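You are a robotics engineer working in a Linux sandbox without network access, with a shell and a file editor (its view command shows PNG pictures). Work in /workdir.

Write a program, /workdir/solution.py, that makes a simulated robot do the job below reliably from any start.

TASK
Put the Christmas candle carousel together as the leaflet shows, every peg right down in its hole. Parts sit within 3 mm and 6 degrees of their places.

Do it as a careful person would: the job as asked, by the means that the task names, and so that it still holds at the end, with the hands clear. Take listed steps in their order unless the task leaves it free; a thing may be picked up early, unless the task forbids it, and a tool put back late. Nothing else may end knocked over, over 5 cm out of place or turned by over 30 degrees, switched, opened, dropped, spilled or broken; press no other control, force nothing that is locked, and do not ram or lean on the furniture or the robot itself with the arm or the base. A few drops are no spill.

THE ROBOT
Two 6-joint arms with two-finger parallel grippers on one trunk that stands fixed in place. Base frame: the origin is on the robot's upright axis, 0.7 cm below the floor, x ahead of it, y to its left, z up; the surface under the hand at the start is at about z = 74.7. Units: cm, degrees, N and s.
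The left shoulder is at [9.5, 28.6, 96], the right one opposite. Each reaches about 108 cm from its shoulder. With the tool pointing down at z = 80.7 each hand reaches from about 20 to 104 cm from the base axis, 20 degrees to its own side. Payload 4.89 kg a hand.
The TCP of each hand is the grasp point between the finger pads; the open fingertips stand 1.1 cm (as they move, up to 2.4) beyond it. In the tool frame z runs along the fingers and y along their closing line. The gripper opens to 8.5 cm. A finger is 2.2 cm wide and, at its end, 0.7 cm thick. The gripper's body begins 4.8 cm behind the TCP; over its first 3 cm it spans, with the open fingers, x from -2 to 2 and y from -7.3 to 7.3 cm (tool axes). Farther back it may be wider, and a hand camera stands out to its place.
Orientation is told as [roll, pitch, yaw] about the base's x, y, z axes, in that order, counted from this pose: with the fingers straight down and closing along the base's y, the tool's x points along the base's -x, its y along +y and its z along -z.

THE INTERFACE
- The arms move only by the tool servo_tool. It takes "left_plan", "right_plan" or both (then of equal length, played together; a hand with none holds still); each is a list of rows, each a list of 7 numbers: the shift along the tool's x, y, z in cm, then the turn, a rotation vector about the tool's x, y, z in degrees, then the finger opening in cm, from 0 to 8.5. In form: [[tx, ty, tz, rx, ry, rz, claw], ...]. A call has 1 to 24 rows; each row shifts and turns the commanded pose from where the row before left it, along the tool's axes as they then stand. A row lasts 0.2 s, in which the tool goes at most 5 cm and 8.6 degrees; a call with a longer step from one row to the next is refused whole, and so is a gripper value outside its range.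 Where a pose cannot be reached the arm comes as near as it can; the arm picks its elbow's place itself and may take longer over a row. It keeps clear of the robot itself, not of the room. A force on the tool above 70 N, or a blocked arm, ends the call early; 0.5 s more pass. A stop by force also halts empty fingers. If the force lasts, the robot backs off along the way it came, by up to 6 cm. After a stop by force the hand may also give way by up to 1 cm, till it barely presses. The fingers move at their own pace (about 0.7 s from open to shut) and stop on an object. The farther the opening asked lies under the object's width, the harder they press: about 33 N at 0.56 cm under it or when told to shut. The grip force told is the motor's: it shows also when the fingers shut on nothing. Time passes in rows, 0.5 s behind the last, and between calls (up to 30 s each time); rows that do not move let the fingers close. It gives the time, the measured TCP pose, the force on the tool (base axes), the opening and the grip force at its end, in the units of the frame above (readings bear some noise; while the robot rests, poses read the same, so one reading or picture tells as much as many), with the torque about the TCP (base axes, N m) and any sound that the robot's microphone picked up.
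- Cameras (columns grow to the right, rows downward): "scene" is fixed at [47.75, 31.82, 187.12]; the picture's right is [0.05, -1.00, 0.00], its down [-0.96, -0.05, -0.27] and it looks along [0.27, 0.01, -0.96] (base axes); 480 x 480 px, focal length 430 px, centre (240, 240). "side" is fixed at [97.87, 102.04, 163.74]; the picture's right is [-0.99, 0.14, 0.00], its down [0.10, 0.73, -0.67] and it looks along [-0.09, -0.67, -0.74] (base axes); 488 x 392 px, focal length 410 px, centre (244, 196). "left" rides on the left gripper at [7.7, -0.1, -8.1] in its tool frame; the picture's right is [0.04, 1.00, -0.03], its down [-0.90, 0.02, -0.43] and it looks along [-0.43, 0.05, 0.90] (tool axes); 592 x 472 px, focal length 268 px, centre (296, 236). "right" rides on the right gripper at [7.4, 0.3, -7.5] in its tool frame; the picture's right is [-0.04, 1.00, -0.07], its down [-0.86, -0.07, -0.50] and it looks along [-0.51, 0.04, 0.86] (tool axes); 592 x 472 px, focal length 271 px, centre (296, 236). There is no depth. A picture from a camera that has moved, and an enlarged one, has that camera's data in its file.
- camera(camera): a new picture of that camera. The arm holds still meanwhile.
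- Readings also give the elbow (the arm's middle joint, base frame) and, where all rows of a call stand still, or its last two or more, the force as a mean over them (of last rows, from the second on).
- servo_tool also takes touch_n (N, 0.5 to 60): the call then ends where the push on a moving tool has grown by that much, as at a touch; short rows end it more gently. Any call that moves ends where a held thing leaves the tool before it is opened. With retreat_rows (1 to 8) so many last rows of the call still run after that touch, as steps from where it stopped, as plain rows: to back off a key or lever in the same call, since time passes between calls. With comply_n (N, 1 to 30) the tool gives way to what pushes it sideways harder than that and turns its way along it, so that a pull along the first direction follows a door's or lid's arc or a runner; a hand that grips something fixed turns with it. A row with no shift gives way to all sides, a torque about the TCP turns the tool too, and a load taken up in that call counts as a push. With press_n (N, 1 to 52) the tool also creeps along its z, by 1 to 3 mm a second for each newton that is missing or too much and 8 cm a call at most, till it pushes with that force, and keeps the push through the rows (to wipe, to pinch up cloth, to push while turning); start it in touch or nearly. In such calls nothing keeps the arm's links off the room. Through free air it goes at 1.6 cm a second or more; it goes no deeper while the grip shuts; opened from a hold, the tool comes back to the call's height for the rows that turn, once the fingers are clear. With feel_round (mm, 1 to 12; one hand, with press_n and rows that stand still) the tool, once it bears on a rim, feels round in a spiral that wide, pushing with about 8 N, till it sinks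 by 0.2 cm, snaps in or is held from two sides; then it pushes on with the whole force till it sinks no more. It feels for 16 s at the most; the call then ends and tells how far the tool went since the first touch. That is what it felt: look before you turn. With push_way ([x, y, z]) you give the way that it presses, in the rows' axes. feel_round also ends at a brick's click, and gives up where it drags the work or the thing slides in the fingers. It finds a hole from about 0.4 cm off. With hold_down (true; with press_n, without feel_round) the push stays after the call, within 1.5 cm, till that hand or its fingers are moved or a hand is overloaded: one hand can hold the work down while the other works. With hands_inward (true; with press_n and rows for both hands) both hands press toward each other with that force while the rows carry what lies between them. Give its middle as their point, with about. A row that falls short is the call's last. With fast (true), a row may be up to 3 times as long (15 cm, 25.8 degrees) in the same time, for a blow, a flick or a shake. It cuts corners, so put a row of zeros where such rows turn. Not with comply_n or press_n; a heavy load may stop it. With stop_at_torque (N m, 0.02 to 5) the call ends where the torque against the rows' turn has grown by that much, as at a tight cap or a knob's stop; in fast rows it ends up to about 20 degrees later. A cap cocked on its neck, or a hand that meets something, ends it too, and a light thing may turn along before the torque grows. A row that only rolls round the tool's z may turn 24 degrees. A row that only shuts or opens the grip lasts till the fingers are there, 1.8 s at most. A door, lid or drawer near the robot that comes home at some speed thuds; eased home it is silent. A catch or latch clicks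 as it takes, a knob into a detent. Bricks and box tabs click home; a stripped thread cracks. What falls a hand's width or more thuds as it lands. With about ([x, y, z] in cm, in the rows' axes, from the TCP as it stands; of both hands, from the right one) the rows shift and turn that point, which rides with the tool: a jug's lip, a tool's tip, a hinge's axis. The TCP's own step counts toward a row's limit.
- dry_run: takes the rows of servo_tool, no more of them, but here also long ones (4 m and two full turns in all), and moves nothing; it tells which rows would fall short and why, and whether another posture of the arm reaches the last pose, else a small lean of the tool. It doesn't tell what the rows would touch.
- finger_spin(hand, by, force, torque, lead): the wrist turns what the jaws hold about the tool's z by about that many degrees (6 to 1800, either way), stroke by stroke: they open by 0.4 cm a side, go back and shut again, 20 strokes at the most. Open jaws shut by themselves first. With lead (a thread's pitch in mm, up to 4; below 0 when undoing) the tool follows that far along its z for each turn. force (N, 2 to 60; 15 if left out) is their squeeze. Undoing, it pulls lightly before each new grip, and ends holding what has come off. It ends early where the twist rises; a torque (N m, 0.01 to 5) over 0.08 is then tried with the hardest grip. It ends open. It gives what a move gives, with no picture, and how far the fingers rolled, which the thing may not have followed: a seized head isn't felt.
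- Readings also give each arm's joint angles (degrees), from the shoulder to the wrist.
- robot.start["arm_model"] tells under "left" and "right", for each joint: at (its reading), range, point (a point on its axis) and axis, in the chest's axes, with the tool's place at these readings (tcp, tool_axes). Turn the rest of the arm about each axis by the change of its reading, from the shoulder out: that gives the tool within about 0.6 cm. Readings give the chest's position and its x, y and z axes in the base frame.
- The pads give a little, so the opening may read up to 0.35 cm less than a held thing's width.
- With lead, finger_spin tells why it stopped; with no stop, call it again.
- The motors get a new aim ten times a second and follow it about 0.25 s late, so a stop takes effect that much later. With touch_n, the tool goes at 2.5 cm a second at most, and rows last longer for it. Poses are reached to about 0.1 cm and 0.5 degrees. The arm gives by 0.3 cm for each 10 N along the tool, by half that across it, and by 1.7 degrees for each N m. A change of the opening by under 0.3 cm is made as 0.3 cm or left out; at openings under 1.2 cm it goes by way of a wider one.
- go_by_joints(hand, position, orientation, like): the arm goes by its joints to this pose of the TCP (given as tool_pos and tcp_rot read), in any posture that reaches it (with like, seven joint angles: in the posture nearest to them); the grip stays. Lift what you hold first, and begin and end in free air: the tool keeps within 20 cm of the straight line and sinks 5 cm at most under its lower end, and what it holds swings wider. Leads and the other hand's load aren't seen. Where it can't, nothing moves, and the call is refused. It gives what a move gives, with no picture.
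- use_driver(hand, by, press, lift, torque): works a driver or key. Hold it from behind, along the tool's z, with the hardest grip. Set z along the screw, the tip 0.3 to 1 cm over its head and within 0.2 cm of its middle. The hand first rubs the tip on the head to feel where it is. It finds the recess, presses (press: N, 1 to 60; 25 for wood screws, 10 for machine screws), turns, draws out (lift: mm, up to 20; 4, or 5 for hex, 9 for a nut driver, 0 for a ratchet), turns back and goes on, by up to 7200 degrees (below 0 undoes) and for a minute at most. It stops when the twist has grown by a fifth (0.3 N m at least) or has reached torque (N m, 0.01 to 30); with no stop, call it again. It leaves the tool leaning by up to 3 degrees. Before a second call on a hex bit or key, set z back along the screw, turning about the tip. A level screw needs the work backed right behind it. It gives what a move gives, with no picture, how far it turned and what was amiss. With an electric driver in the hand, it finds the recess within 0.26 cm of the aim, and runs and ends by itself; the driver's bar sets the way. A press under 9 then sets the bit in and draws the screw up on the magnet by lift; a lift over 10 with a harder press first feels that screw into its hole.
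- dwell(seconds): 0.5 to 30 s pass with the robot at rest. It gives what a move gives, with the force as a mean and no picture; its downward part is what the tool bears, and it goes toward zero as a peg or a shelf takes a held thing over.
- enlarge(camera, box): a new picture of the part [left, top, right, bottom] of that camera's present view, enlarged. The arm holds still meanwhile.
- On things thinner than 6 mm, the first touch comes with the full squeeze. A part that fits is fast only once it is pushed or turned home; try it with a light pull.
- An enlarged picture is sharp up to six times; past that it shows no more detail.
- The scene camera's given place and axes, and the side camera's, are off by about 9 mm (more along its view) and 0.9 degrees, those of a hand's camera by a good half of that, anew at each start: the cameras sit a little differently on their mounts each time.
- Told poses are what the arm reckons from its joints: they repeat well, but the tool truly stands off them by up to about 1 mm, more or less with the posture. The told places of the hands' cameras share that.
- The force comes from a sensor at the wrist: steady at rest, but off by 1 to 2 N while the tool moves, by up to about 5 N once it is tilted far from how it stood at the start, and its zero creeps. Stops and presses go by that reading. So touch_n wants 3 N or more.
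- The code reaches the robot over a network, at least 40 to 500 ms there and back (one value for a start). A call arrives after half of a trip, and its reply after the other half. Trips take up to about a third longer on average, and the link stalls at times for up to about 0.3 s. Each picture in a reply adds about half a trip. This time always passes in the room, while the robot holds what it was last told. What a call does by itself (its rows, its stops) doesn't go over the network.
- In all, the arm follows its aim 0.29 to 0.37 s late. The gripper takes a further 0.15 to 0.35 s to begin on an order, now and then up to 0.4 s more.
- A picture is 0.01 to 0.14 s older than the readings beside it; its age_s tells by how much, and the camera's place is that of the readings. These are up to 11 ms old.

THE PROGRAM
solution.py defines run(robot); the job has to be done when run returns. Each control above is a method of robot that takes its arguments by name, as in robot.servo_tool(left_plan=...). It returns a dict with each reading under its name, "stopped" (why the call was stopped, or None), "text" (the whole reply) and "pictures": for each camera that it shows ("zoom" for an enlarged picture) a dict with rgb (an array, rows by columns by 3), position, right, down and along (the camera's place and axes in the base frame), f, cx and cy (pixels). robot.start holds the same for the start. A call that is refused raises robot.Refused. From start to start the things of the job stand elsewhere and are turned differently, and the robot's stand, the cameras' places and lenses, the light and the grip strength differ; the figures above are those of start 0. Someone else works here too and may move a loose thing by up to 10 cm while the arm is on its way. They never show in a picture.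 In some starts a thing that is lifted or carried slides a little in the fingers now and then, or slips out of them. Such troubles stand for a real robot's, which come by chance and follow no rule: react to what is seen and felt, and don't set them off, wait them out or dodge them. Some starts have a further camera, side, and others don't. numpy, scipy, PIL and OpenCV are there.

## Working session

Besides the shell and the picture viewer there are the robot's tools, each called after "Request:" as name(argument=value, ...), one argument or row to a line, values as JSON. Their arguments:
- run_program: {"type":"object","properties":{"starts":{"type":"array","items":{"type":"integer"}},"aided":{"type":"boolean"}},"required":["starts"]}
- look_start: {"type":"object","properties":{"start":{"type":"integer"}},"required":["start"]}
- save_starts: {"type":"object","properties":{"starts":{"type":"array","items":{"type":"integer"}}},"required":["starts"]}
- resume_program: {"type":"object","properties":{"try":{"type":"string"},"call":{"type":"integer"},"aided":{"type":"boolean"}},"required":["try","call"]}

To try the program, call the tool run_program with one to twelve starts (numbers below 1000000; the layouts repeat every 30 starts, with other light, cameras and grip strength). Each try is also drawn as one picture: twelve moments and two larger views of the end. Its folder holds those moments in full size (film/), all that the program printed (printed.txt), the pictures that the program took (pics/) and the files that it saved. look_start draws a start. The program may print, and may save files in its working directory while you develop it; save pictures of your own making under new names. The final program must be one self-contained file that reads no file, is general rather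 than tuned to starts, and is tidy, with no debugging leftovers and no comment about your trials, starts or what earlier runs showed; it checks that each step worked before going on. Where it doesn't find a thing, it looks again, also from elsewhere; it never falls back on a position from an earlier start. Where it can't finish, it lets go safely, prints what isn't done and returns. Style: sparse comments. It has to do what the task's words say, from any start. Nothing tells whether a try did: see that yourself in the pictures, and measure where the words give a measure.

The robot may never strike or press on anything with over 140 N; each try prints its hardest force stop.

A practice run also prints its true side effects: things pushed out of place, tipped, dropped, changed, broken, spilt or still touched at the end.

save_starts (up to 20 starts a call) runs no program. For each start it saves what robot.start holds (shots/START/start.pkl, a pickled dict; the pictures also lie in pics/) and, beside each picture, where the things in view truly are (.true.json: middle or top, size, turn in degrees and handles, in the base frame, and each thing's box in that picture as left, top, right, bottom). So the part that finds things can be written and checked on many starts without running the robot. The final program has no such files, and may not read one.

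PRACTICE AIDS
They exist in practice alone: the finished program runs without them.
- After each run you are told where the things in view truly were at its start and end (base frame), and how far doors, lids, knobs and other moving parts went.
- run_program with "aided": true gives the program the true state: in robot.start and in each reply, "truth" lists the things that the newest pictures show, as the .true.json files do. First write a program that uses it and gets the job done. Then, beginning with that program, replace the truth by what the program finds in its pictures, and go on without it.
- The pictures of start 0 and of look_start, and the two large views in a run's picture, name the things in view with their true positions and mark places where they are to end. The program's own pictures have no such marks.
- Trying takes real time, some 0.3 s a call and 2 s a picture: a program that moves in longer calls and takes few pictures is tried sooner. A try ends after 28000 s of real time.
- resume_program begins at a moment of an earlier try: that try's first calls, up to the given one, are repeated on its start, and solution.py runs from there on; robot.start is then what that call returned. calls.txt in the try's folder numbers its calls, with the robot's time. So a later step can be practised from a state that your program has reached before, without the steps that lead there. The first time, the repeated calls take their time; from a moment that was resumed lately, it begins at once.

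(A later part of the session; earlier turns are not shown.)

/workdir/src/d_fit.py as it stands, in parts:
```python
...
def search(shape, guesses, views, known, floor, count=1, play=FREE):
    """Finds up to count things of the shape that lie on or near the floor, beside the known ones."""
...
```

```bash
cd /workdir && cat > dev/sum.py <<'E'
import sys,glob,re
for d in sorted(glob.glob(f'/workdir/runs/{sys.argv[1]}_*')):
    print('=====',d.split('/')[-1]); out=[]
    for l in open(d+'/log.txt'):
        m=re.match(r'\[(\d+) (\d+) \d+\] (.*)',l)
        if not m: out.append('\n'+l.rstrip()[:160]); continue
        n,t,x=m.groups(); x=x.strip()
        if x.startswith('take'): out.append(' |%s %s%s'%(n,x[5:9],x.split()[-1] if x.split()[-1][0]=='t' else x.split()[-2]))
        elif x.startswith('-> lean'): out.append('L'+x.split()[2])
        elif x.startswith('-> True'):
            v=[float(a) for a in re.search(r'\[(.*?)\]',x).group(1).split()]; out.append('+' if max(map(abs,v))<.16 else '+%s'%v)
        elif x.startswith('-> False'): out.append('-')
        elif x.startswith('!!'): out.append('\n  !!%s%s'%(n,x[10:400]))
        elif x.startswith('views'): out.append(' S(%s)'%re.search(r'seated (\d+ loose \d+)',x).group(1).replace(' loose ','+'))
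        elif x.split()[0] in('regrip','set_down','park','winkle','shove'): out.append(' '+x.split()[0])
        elif x.startswith('end'): out.append(' END %ss'%t)
    print(''.join(out))
E
python3 dev/sum.py 014
```

```text
===== 014_start60
 S(0+19) |55 turnt0L0+ |69 pillt0L0+ |84 pillt0L0+ |99 pillt0L0+ |114 pillt0L0+ |129 treet0L10+ |145 treet0L10+ |160 treet1L10+ |175 treet100L90 regrip |193 treet71L35-+ |216 holdt1L10+ |231 holdt1L5+[-0.07, 0.05, 0.16] |246 holdt3L5+ |261 holdt106L100 regrip |279 holdt71L20+ |296 candt4L0+ |311 candt2L0+ |326 candt1L5+ |341 candt1L5+ S(17+2) |394 rooft10L0+ |410 fan@t1L30--- set_down S(18+1) |517 fan@t0L0--- set_down S(18+1) |623 fan@t0L0--- set_down S(18+1) |729 fan@t0L0--- set_down S(18+1) |835 fan@t0L0--- set_down S(18+1) |941 fan@t0L0--- set_down S(18+1) |1047 fan@t0L0--- set_down END 1749s
===== 014_start76
 S(0+19) park |53 turnt101L125 set_down |65 turnt101L80 regrip |83 turnt71L35+ |100 pillt0L0+ |115 pillt0L0+ |131 pillt0L0+ |146 pillt0L0+ |161 treet1L10+ |176 treet2L10+ |192 treet2L10+ |208 treet0L5+ |223 holdt3L5-+ |244 holdt0L0-+ |266 holdt1L0-+[0.09, 0.19, 0.06] |295 holdt1L0+ |310 candt0L0+ |326 candt1L0+ |341 candt1L5+ |356 candt0L0+ S(17+2) |410 rooft2L0+ |425 fan@t0L45--- set_down S(18+1) |533 fan@t0L0--- set_down S(18+1) |640 fan@t0L0--- set_down S(18+1) |747 fan@t0L0--- set_down S(18+1) |854 fan@t0L0--- set_down S(18+1) |961 fan@t0L0 set_down
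  !!1002 the arm stopped: it fell short time_s: 1333.1 left_tool_pos: [77.04, 49.38, 113.14] left_tcp_rot: [5.4, -22.6, -43.7] left_ft_force: [0.9, -1.8, 0.1] left_moment: [0.28, 0.11, 0.05] left_width: 8.53 left_grip_force: 0.1 left_joint angles: [-23.0, 18.9, 0.0, 75.9, 109.4, 71.7, -63.3] left_elbow: [18.99, 46.69, 136.19] right_tool_pos: [44.07, -24.31, 108.59] right_tcp_rot: [-3.5, -50.6, 6 END 1336s
===== 014_start80
 S(0+19) park |55 rooft1L0 set_down park |66 holdt1L0 set_down
  !!76 the arm stopped: it fell short time_s: 132.0 left_tool_pos: [51.96, -24.27, 87.5] left_tcp_rot: [-0.8, -1.1, -44.2] left_ft_force: [0.1, 0.7, -0.3] left_moment: [-0.1, 0.02, -0.01] left_width: 1.96 left_grip_force: 82.4 left_joint angles: [45.5, 48.6, 0.0, 60.2, 109.9, 89.3, 1.2] left_elbow: [27.8, 18.8, 124.11] left hand out of reach, approached as far as the arm can: row 15 (row 15: t set_down S(0+19) park |120 holdt0L0 set_down S(0+19) park |179 treet0L5 set_down park |190 holdt2L0 set_down
  !!200 the arm stopped: it fell short time_s: 318.1 left_tool_pos: [53.26, -28.88, 87.13] left_tcp_rot: [-1.1, -1.6, -50.3] left_ft_force: [0.2, 0.6, -0.2] left_moment: [-0.1, 0.04, -0.02] left_width: 1.96 left_grip_force: 82.9 left_joint angles: [46.9, 55.9, 0.0, 47.1, 104.5, 88.8, -3.4] left_elbow: [29.5, 15.81, 119.8] left hand out of reach, approached as far as the arm can: row 14 (row 14: set_down
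  !!201 the arm stopped: it fell short time_s: 319.7 left_tool_pos: [53.28, -28.85, 87.15] left_tcp_rot: [-1.1, -1.6, -50.3] left_ft_force: [0.2, 0.7, -0.1] left_moment: [-0.1, 0.04, -0.02] left_width: 1.96 left_grip_force: 83.1 left_joint angles: [46.9, 55.9, 0.0, 47.1, 104.5, 88.8, -3.4] left_elbow: [29.49, 15.81, 119.91] left hand out of reach, approached as far as the arm can: row 1 (row 1: set_down
  !!202 the arm stopped: it fell short time_s: 321.3 left_tool_pos: [53.28, -28.85, 87.14] left_tcp_rot: [-1.1, -1.6, -50.3] left_ft_force: [0.3, 0.8, -0.2] left_moment: [-0.12, 0.06, -0.02] left_width: 1.96 left_grip_force: 82.6 left_joint angles: [46.9, 55.9, 0.0, 47.1, 104.5, 88.8, -3.4] left_elbow: [29.49, 15.81, 119.91] left hand out of reach, approached as far as the arm can: row 1 (row 1 set_down
  !!203 the arm stopped: it fell short time_s: 322.9 left_tool_pos: [53.28, -28.85, 87.14] left_tcp_rot: [-1.1, -1.6, -50.3] left_ft_force: [0.2, 0.8, -0.2] left_moment: [-0.12, 0.04, -0.03] left_width: 1.96 left_grip_force: 83.0 left_joint angles: [46.9, 55.9, 0.0, 47.1, 104.5, 88.8, -3.4] left_elbow: [29.49, 15.81, 119.91] left hand out of reach, approached as far as the arm can: row 1 (row 1 set_down
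  !!204 the arm stopped: it fell short time_s: 324.4 left_tool_pos: [53.28, -28.85, 87.15] left_tcp_rot: [-1.1, -1.6, -50.3] left_ft_force: [0.4, 0.7, -0.3] left_moment: [-0.1, 0.07, -0.03] left_width: 1.96 left_grip_force: 82.7 left_joint angles: [46.9, 55.9, 0.0, 47.1, 104.5, 88.8, -3.4] left_elbow: [29.49, 15.81, 119.91] left hand out of reach, approached as far as the arm can: row 1 (row 1: set_down
  !!205 the arm stopped: it fell short time_s: 326.1 left_tool_pos: [53.28, -28.85, 87.15] left_tcp_rot: [-1.1, -1.6, -50.3] left_ft_force: [0.2, 0.7, -0.2] left_moment: [-0.1, 0.05, -0.02] left_width: 1.96 left_grip_force: 82.7 left_joint angles: [46.9, 55.9, 0.0, 47.1, 104.5, 88.8, -3.4] left_elbow: [29.49, 15.81, 119.91] left hand out of reach, approached as far as the arm can: row 1 (row 1: END 326s
===== 014_start82
 S(0+19) |55 turnt23L41+ |69 pillt0L0+ |84 pillt0L0+ |99 pillt0L0+ |114 pillt0L0+ |129 treet1L10+ |145 treet1L10+ |160 treet0L10+ park |175 candt2L10 set_down |187 treet63L75 regrip |205 treet71L30+ |223 holdt1L10-+[-0.08, 0.28, 0.04] |254 holdt2L5+ |269 holdt1L5--+[0.26, -0.06, -0.13] |310 holdt47L25+ |325 candt1L0+ |340 candt1L5+ |355 candt1L5+ |370 candt2L5+ S(17+2) |426 rooft1L5+ |441 fan@t1L40--- set_down S(18+1) |551 fan@t0L1--- set_down S(18+1) |660 fan@t0L0--- set_down S(18+1) |769 fan@t0L0--- set_down S(18+1) |878 fan@t0L0--- set_down S(18+1) |987 fan@t0L0--- set_down S(18+1) |1096 fan@t0L0--- set_down END 1455s
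```

```bash
cd /workdir && ls && wc -l src/*.py
```

```text
build.sh
dev
mont.py
pics
rect.py
runs
shots
solution.py
src
start0
tr.py
v
  101 src/a_core.py
  203 src/b_shapes.py
  173 src/c_view.py
  172 src/d_fit.py
  193 src/e_arm.py
  106 src/f_plan.py
  132 src/g_bench.py
  458 src/h_job.py
 1538 total
```

```bash
cd /workdir && cat src/h_job.py
```

```text
# ---------------------------------------------------------------- the job

PARKED = pose((36, 66, 108), DOWNWARD)
LOOKOUT, WATCHED = np.array([38.0, -34.0, 107.0]), np.array([68.0, 18.0, 88.0])
# Survey views in the mat's frame: the point looked at, the eye, and the hand's turn.
SURVEY = (((15, -4, 0), (8, 26, 42), -88), ((-25, -4, 0), (-20, 24, 42), -88), ((-25, -4, 0), (-48, 4, 44), -28),
          ((18, 0, 0), (-12, -4, 42), -48), ((-22, 0, 0), (-6, -6, 46), -158))
# Views round the base, for finding the camera's error: bearing, distance, height, and the hand's turn.
CIRCUIT = ((90, 19, 33, -90), (180, 6, 34, -150), (180, 26, 31, 0), (-130, 20, 34, 100))
# For a change of grip: how far up each part the right hand's fingers come, and its width there.
FEET = {"turntable": (0.85, 0.93), "pillar": (2.1, 1.5), "tree": (0.82, 0.76), "holder": (0.82, 0.76), "candle": (2, 1.34)}
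HOPS = [np.zeros(3), *heading(np.array([0, 180, 60, 240, 120, 300])) * 0.22]
PATIENCE = 6


def around(point, radius):
    return point + grid([-radius, radius], [-radius, radius], [0])


class Job:
    def __init__(self, robot):
        self.arm, self.helper = Arm(robot, "left"), Arm(robot, "right")
        self.wrist = Camera(robot, "left", self.arm)
        self.observer = Camera(robot, "right", self.helper, 0.06)
        self.scene = Camera(robot, "scene", doubt=0.06)
        ahead = unit(WATCHED - LOOKOUT)
        right = unit(np.cross(UP, ahead))
        self.lookout = pose(LOOKOUT, np.c_[right, np.cross(ahead, right), ahead]) @ inverse(self.observer.mount)
        self.bench = self.top = None

    def terrain(self, *without):
        return Terrain([t for t in self.bench.things + [self.helper.hand] if t not in without], self.bench.floor)

    def look_from(self, target, eye, yaw, terrain):
        """Takes the hand's camera as near to the eye point as is free and within reach."""
        for _ in range(80):
            R = swing(-UP, target - eye) @ turn(UP * yaw) @ DOWNWARD @ turn([0, 12, 0])
            goal = pose(eye - R @ self.wrist.mount[:3, 3], R)
            angles, spare, _ = self.arm.posture(goal)
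            if spare < 1:
                eye = eye - heading(angles[0])
            elif abs(angles[3]) > 160:
                yaw -= 10 * np.sign(angles[3])
            elif terrain.gaps(self.arm.body(goal[None], 8.5))[0, -1] < 2:
                eye = eye + UP
            else:
                return self.arm.travel(goal, terrain, 8.5)
        raise Setback("there is no free point of view")

    def overviews(self, terrain, each=lambda: None):
        """Views of the whole table from the hand's camera, never twice from quite the same places."""
        mat, views = self.bench.mat.T, []
        for target, eye, yaw in SURVEY:
            self.look_from(apply(mat, target), apply(mat, eye + RANDOM.uniform(-3, 3, 3) * [1, 1, 0]), yaw + bearing(mat[:3, 0]), terrain)
            views.append(self.wrist.shoot(zoom=2))
            each()
        return views

    def work_area(self):
        return apply(self.bench.mat.T, grid([-58, 50], [-28, 24], [-1, 14]))

    def get_acquainted(self):
        """Finds everything for the first time and corrects the three cameras by the base's holes."""
        guess = 77.5
        self.helper.go(self.lookout)
        self.arm.travel(PARKED, Terrain([], guess + 16))
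        self.wrist.error = self.scene.error = self.observer.error = np.eye(4)
        top = self.scene.shoot(zoom=3)
        holes = find_holes(top, guess)
        if holes is None:
            raise Setback("the base is not found")
        rough = self.bench = Bench(*board_guess(top, holes, guess))
        rough.find_mat([top])
        rough.find_leaflet([top])
        above_all = Terrain(rough.fixtures + [self.helper.hand], guess + (17 if rough.leaflet else 25))
        middle, close_ups = rough.base.T[:3, 3], []

        def close_up():
            close_ups.append(self.wrist.shoot(apply(rough.base.T, around(0, 10.5))))

        views = self.overviews(above_all, close_up)
        outward = bearing(middle - self.arm.shoulder)
        for way, distance, height, yaw in CIRCUIT:
            self.look_from(middle, middle + heading(outward + way) * distance + UP * height, outward + yaw, above_all)
            close_up()
        self.wrist.error, board, scale = calibrate(close_ups, rough.base.T, rough.scale)
        bench = self.bench = Bench(board, scale)
        drift = levelled(board) @ inverse(rough.base.T)
        views = [view.moved(view.T @ self.wrist.error) for view in views]
        bench.mat = Thing(bench.shapes["mat"], drift @ rough.mat.T)
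        fit(bench.mat, views, [bench.base], (1.5, 1, 0.6, 0.35, 0.2), (2, 2, 1, 0, 0, 5))
        wide = (1.2, 0.8, 0.5, 0.3, 0.2)
        views.append(aligned(top.moved(drift @ top.T), joined(bench.fixtures), reaches=wide))
        bench.find_leaflet(views)
        side = self.observer.shoot(self.work_area(), 3)
        views.append(aligned(side, joined([bench.mat, bench.base]), steps=grid([0], [0, -1, 1], [0, -1, 1], [0], [0], [0]),
                             reaches=wide[1:], play=(0.5, 1, 1, 0.5, 0.5, 0.5)))
        bench.find_parts(views)
        everything = joined(bench.things)
        for camera, raw, view in ((self.scene, top, views[-2]), (self.observer, side, views[-1])):
            camera.error = inverse(raw.T) @ aligned(view, everything).T
        self.top = views[-2]

    def survey(self):
        bench = self.bench
        self.arm.travel(PARKED, self.terrain())
        self.top = self.scene.shoot(self.work_area(), 3)
        views = [self.top, self.observer.shoot(self.work_area(), 3)]
        views += self.overviews(Terrain(bench.things + [self.helper.hand], bench.floor + 22))
        bench.find_base(views)
        bench.find_parts(views)

    # ------------------------------------------------------------ taking a part and putting it down

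    def find_grip(self, part, target=None, without=()):
        """The grip that suits the part and its target, if any, and the pose of the part that it refers to; or None."""
        source = part.T, self.terrain(part, *without)
        return best_moves(self.arm, part.shape, [source], [target or source])[1].get((0, 0))

    def plan_grip(self, part, target):
        move = self.find_grip(part, target)
        if not move:
            raise Setback(f"the {part.kind} can't be gripped as it lies")
        grip, part.T = move
        return grip

    def examine(self, part, tool):
        """Finds the part anew from the side of the fingers that are to take it; gives the views."""
        arm, bench = self.arm, self.bench
        aside = unit(tool[:3, 1] * [1, 1, 0])
        aside *= 1 if aside @ (arm.shoulder - part.centre) > 0 else -1
        eye = part.centre + (0.55 * aside + 0.83 * UP) * (22 + part.shape.radius)
        self.look_from(part.centre, eye, arm.posture(tool)[0] @ [1, 0, 0, 1], self.terrain())
        everything = np.vstack([t.points for t in [bench.carousel] + bench.loose])
        views = [self.wrist.shoot(np.vstack([part.points, around(part.centre, 9)])), self.observer.shoot(everything)]
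        fit(part, views, bench.things + [arm.hand, self.helper.hand])
        if not self.helper.held and not bench.fresh:
            bench.check(views, arm.hand)
        bench.fresh = False
        if part.support < 0.3:
            raise Setback(f"the {part.kind} does not lie as expected")
        return views

    def take(self, part, target=None):
        """Looks at the part twice and grips it."""
        arm, bench = self.arm, self.bench
        grip = self.plan_grip(part, target)
        views = self.examine(part, part.T @ grip.T)
        grip = self.plan_grip(part, target)
        goal = part.T @ grip.T
        hover = min(part.points[:, 2].max() - apply(goal, gripper(round(grip.width * 10)).points)[:, 2].min(), 5) + 1
        arm.travel(shifted(goal, UP * hover), self.terrain(), grip.width + ROOM_TO_TAKE)
        views.append(self.wrist.shoot(np.vstack([part.points, around(part.centre, 4)])))
        others = [t for t in bench.things if t is not part] + [self.helper.hand]
        fit(part, views, others)
        twin = Thing(part.shape, part.T)
        fit(twin, views[-1:], others, (0.25,), (0.1, 0.1, 0.1, 1, 1, 1))
        if twin.shown > 0.15 and twin.support < 0.25:
            raise Setback(f"the {part.kind} is no longer where it was")
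        goal = part.T @ grip.T
        arm.creep(shifted(goal, UP * (hover - 0.4)))
        grip.cost += 1.5
        if arm.creep(goal, 0.5, touch_n=6):
            if arm.tool[2, 3] > goal[2, 3] + 0.4:
                raise Setback("the fingers met something")
            arm.creep(shifted(arm.tool, UP * 0.15))
        arm.seize(part, grip.width)
        grip.cost -= 1.5
        bench.loose.remove(part)

    def set_down(self, arm, avoid=()):
        """Puts the held part on a free spot the way it lay before, or else back where it was."""
        part = Thing(arm.held.shape, arm.origin)
        foot = np.r_[part.centre[:2], part.points[:, 2].min()]
        spots, room = self.bench.free_spots(self.top, avoid)
        room -= norm((part.points - foot)[:, :2]).max()
        worth = np.minimum(room, 5) - 0.2 * np.maximum(abs(norm((spots - self.arm.shoulder)[:, :2]) - 68), 12)
        best = np.argsort(-worth - 100 * (room > 0.5))[:min((room > 0.5).sum(), 1200):40]
        poses = [pose(spot) @ spun(a) @ shifted(part.T, -foot) for spot in spots[best] for a in range(0, 360, 45)]
        terrain = Terrain(self.bench.things, self.bench.floor)
        goal = easiest(arm, terrain, shifted(np.reshape(poses, (-1, 4, 4)), UP * 0.1), ROOM_TO_TAKE)
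        goal = (part.T if goal is None else goal) @ inverse(arm.held.T)
        arm.travel(shifted(goal, UP * 2), terrain)
        arm.creep(shifted(goal, -UP), 0.3, touch_n=4)
        self.bench.loose.append(arm.let_go())

    def park(self, part, avoid=()):
        former = Thing(part.shape, part.T)
        self.take(part)
        if part.kind == "holder" and part.axis[2] < -0.6:
            self.arm.origin = pose(part.T[:3, 3], turn([0, 100, 0]) @ turn(UP * 180 * (self.arm.held.T[2, 0] < 0)))
        self.set_down(self.arm, [former, *avoid])

    def make_room(self, part):
        """Shifts a part that can't be put in from where it lies, or else a neighbour that is in the way."""
        near = sorted(self.bench.loose, key=lambda other: norm(other.points - part.centre).min())
        for other in [part] + (near[:4] if self.find_grip(part, without=near[:4]) else []):
            if self.find_grip(other):
                return self.park(other)
        raise Setback(f"the {part.kind} can't be gripped")

    def find_held(self, views, others):
        """Finds the held part in the fingers anew, also if it has slid."""
        arm, part = self.arm, self.arm.load
        slides = [offset(part.T @ pose(part.shape.centre), nudged(arm.tool, step) @ arm.held.T @ pose(part.shape.centre))
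                  for step in grid([0, -0.6, 0.6], [0], [0, 0.7, -0.7], [0], [0, -10, 10], [0])]
        refit(part, views, others + [arm.hand], slides, 0.6, play=(0.5, 0.1, 0.5, 0.7, 10, 1) if part.kind in ROUND else FREE)
        if part.support < 0.2:
            raise Setback(f"the {part.kind} is not seen in the fingers")
        arm.held.T = inverse(arm.tool) @ part.T

    # ------------------------------------------------------------ changing the grip

    def station(self, kind, back):
        """Where a part is held for a change of grip, and the right hand that far back from holding it."""
        shoulder = self.helper.shoulder * [1, 1, 0]
        way = bearing(apply(self.bench.mat.T, (-28, 3, 0)) - shoulder)
        reach, width = np.multiply(FEET[kind], self.bench.scale)
        place = pose(shoulder + heading(way) * 79 + UP * (self.bench.floor + 32), Arm.attitude(way, 109, 0, 0))
        return place, Thing(gripper(round((width + ROOM_TO_TAKE) * 10)), place @ pose(UP * (reach - fingertip(width) - back)))

    def station_site(self, kind):
        place, hand = self.station(kind, 1.5)
        return place, Terrain(self.bench.things + [hand], self.bench.floor)

    def regrip(self, target):
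        """Gives the held part to the right hand, foot first, and takes it back in a way that suits the target."""
        arm, helper, kind = self.arm, self.helper, self.arm.held.kind
        place, terrain = self.station_site(kind)
        place = easiest(arm, terrain, alike(arm.held.shape, place), ROOM_TO_LEAVE)
        if place is None:
            raise Setback(f"the {kind} can't be handed over as it is held")
        width, way = FEET[kind][1] * self.bench.scale, self.station(kind, 0)[0][:3, 2]
        arm.travel(shifted(place @ inverse(arm.held.T), way * 10), self.terrain())
        helper.claw = width + ROOM_TO_TAKE
        helper.go(self.station(kind, 8)[1].T, self.station(kind, 4)[1].T)
        arm.go(place @ inverse(arm.held.T))
        shown = np.vstack([arm.load.points, around(arm.load.centre, 5)])
        self.find_held([self.wrist.shoot(shown), self.observer.shoot(shown)], [helper.hand])
        arm.creep(place @ inverse(arm.held.T))
        if helper.creep(self.station(kind, 0)[1].T, 0.4, touch_n=5):
            helper.creep(shifted(helper.tool, -way * 0.2))
        helper.seize(arm.load, width, 0.6)
        helper.origin = pose(place[:3, 3], DOWNWARD)
        part = arm.let_go()
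        self.bench.loose.append(part)
        self.take(part, target)
        helper.let_go()
        self.recall_helper()

    def recall_helper(self):
        helper = self.helper
        if norm(offset(helper.aim, self.lookout)) > 0.1:
            helper.go(helper.aim @ pose(-UP * (8 if helper.aim[2, 2] > -0.9 else 20)), self.lookout)

    # ------------------------------------------------------------ putting a part in

    def measure(self, seat):
        """Finds the carousel and the held part anew."""
        arm, bench = self.arm, self.bench
        carousel, part = bench.carousel, arm.load
        shown = np.vstack([part.points, around(apply(bench.base.T, seat[:3, 3] * [1, 1, 0]), 7)])
        near, side = self.wrist.shoot(shown), self.observer.shoot(shown)
        fit(carousel, [near], bench.loose + [part], play=(0.3, 0.3, 0.04, 0, 0, 1))
        if carousel.shown > 0.03 and carousel.support < 0.3:
            return bench.find_base([self.observer.shoot(self.work_area(), 3), self.wrist.shoot()], [part, arm.hand])
        bench.base.T = carousel.T
        side = aligned(side, carousel, bench.loose + [part, arm.hand], reaches=(0.4, 0.2), play=(0.15, 0.15, 0.15, 0, 0, 0))
        self.find_held([near, side], bench.loose + [carousel])

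    def tool_over(self, seat, shift):
        return self.bench.base.T @ shifted(seat, shift) @ inverse(self.arm.held.T)

    def line_up(self, seat, height):
        """Brings the held part to that height over its seat; gives the seat as turned to suit the hand, or None."""
        arm, base = self.arm, self.bench.base
        for _ in range(5):
            terrain = self.terrain()
            turned = easiest(arm, terrain, alike(arm.held.shape, shifted(base.T @ seat, UP * 0.15)), ROOM_TO_LEAVE)
            if turned is None:
                break
            turned = inverse(base.T) @ shifted(turned, -UP * 0.15)
            arm.travel(self.tool_over(turned, UP * height), terrain)
            self.measure(seat)
            miss = offset(arm.tool, self.tool_over(turned, UP * height))
            if norm(miss[:3]) < 0.6 and norm(miss[3:]) < 5:
                return turned
        return None

    def press_in(self, seat, depth, hops):
        """Lowers the held part till it stops, at each hop in turn; tells whether it went right down."""
        arm = self.arm

        def lower(hop, force):
            arm.creep(self.tool_over(seat, hop - UP * (0.3 + 0.03 * force)), 0.25, touch_n=force)
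            return (inverse(self.bench.base.T) @ arm.load.T)[2, 3] - seat[2, 3]

        left = depth
        for hop in hops:
            arm.creep(self.tool_over(seat, hop + UP * (left + 0.4)))
            left = lower(hop, 6)
            if 0.2 < left < min(depth, 1.3) - 0.4:
                left = lower(hop, 20)
            if left < 0.25:
                return True
        return False

    def put_in(self, place):
        arm, bench, kind = self.arm, self.bench, place[0]
        seat, depth = bench.seat(place), STEPS[kind][2] * bench.scale
        for hops in (HOPS[:1], HOPS, HOPS):
            turned = self.line_up(seat, depth + 1.3)
            if turned is None and kind in FEET:
                self.regrip((bench.base.T @ seat, self.terrain()))
            elif turned is None:
                break
            elif self.press_in(turned, depth, hops):
                bench.seated[place] = turned
                return arm.let_go()
            else:
                arm.creep(self.tool_over(turned, UP * (depth + 1.3)))
        raise Setback(f"the {kind} does not go in")

    def add_part(self):
        """Puts in a part of the first open step, so that the hard parts keep the easy places."""
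        bench = self.bench
        kind = bench.open_places[0][0]
        strays = [part for part in bench.loose if bench.on_base(part)]
        parts = [part for part in strays or bench.loose if part.kind == kind]
        if len(parts) < len(strays):
            return self.park(max(strays, key=lambda part: part.centre[2]))
        if not parts:
            raise Setback(f"a {kind} is not found")
        places, terrain = [place for place in bench.open_places if place[0] == kind], self.terrain(*strays)
        targets = [(bench.base.T @ bench.seat(place), terrain) for place in places]
        station = [self.station_site(kind)] if kind in FEET else []
        costs = best_moves(self.arm, bench.shapes[kind], [(p.T, self.terrain(p)) for p in parts] + station, targets + station)[0]
        direct = costs[:len(parts), :len(places)]
        costs = np.minimum(direct, costs[:-1, -1:] + costs[-1:, :-1]) if station else direct
        pairs = [pair for pair in zip(*linear_sum_assignment(np.minimum(costs, 100))) if np.isfinite(costs[pair])]
        if not pairs:
            return self.make_room(parts[RANDOM.integers(len(parts))])
        i, j = min(pairs, key=lambda pair: costs[pair] - 0.1 * norm(targets[pair[1]][0][:3, 3] - self.arm.shoulder))
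        if costs[i, j] < direct[i, j]:
            self.take(parts[i], station[0])
            self.regrip(targets[j])
        else:
            self.take(parts[i], targets[j])
        self.put_in(places[j])

    # ------------------------------------------------------------ bringing the base within reach

    def misplacement(self, T):
        """How far the holes of a base at that pose lie beyond easy reach and beyond the mat."""
        holes = apply(T, PATTERN * self.bench.scale)
        far = norm((holes - self.arm.shoulder)[:, :2]).max() - 86.5
        overhang = abs(apply(inverse(self.bench.mat.T), holes)[:, 1]).max() - 12 * self.bench.scale
        return np.hypot(max(far, 0), max(overhang, 0))

    def pushing_pose(self, side, terrain):
        """The best pose for the open fingers behind the base's edge that lies along -x of that frame, or None."""
        fingertips = gripper(85).pieces[0].points
        poses = []
        for half_turn, lean, gap, depth in grid([0, 180], range(-55, 56, 5), [1, 1.8], [1.1, 0.55]):
            R = turn([0, lean, 0]) @ turn(UP * half_turn) @ DOWNWARD
            corners = fingertips[fingertips[:, 2] > 0] @ R.T
            poses.append(side @ pose([-9.47 * self.bench.scale - gap - corners[:, 0].max(), 0, -depth - corners[:, 2].min()], R))
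        for options in (poses[::2], poses[1::2]):
            cost, k = best_pose(self.arm, terrain, np.array(options), Grip(np.eye(4), 8.5, 0, 0), 0)
            if np.isfinite(cost):
                return options[k]
        return None

    def move_base(self):
        """Pushes the base by one edge, if that brings it to a clearly better place; tells whether it did anything."""
        arm, bench, base = self.arm, self.bench, self.bench.base
        rise = UP * (bench.mat.T[2, 3] + 1.92 * bench.scale - base.T[2, 3])
        mat, fixed = Terrain([bench.mat], bench.floor), self.terrain(*bench.loose)
        least, plan = self.misplacement(base.T) - 1.3, None
        for side in [base.T @ spun(a) for a in range(0, 360, 90) if least > 0]:
            tool = self.pushing_pose(side, fixed)
            for distance in range(1, 18 if tool is not None else 0):
                there = shifted(levelled(side), rise) @ pose([distance, 0, 0])
                if mat.gaps(apply(there, base.shape.skin))[1] < -0.3:
                    break
                if self.misplacement(there) + 0.05 * distance < least:
                    least, plan = self.misplacement(there) + 0.05 * distance, (side, tool, distance, there)
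        if not plan:
            return False
        side, tool, distance, there = plan
        lane = Thing(Shape("lane", [("red", grid([-8, distance + 11.5], [-10.3, 10.3], [0, 1]))]), levelled(side))
        body = arm.body(tool[None], 8.5)[0]
        for part in bench.loose:
            if Terrain([lane], 0).height(part.points).any() or Terrain([part], 0).gaps(body)[2] < 0.3:
                self.park(part, [lane, Thing(gripper(85), tool)])
                return True
        fingers = apply(inverse(side) @ tool, gripper(85).skin)
        slack = -8.93 * bench.scale - fingers[fingers[:, 2] < 0, 0].max()
        end = there @ pose([slack, 0, 0]) @ inverse(side) @ tool
        arm.travel(shifted(tool, UP * 2.5), self.terrain(), 8.5)
        if arm.creep(tool, 0.5, touch_n=6) or arm.creep(pose(end[:3, 3], tool[:3, :3]), 0.5, touch_n=18):
            raise Setback("the base can't be pushed")
        arm.creep(shifted(arm.tool, -there[:3, 0]))
        base.T = there @ inverse(side) @ base.T
        self.survey()
        return True

    # ------------------------------------------------------------ the whole

    def free_hands(self):
        if self.helper.held and self.arm.held:
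            self.helper.let_go()
        if self.helper.held:
            self.bench.loose.pop()
            self.arm.travel(PARKED, self.terrain())
            self.set_down(self.helper)
        self.recall_helper()
        if self.arm.held:
            self.set_down(self.arm)

    def advance(self):
        """Looks at everything, then builds on till the roof is due or all is in; tells whether all was seen done."""
        if self.top:
            self.free_hands()
            self.survey()
        else:
            self.get_acquainted()
        bench = self.bench
        if not bench.open_places:
            return True
        for _ in range(8):
            if not self.move_base():
                break
        for _ in range(len(PLACES) + 4):
            self.add_part()
            if not bench.open_places or bench.open_places[0][0] == "roof":
                break
        return False


def run(robot):
    job, done = Job(robot), False
    record, patience = 0, PATIENCE
    while patience and not done:
        try:
            done = job.advance()
        except (Setback, robot.Refused) as setback:
            print("Looking again:", setback)
        seated = len(job.bench.seated) if job.top else 0
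        record, patience = max(record, seated), PATIENCE if seated > record else patience - 1
    try:
        if job.top:
            job.free_hands()
            job.arm.travel(PARKED, job.terrain())
    except (Setback, robot.Refused) as setback:
        print("The hands are not clear:", setback)
    missing = [kind for kind, _ in (job.bench.open_places if job.top else PLACES)]
    print("The carousel is complete." if done else "Not done: " + (", ".join(missing) or "the last check"))
```

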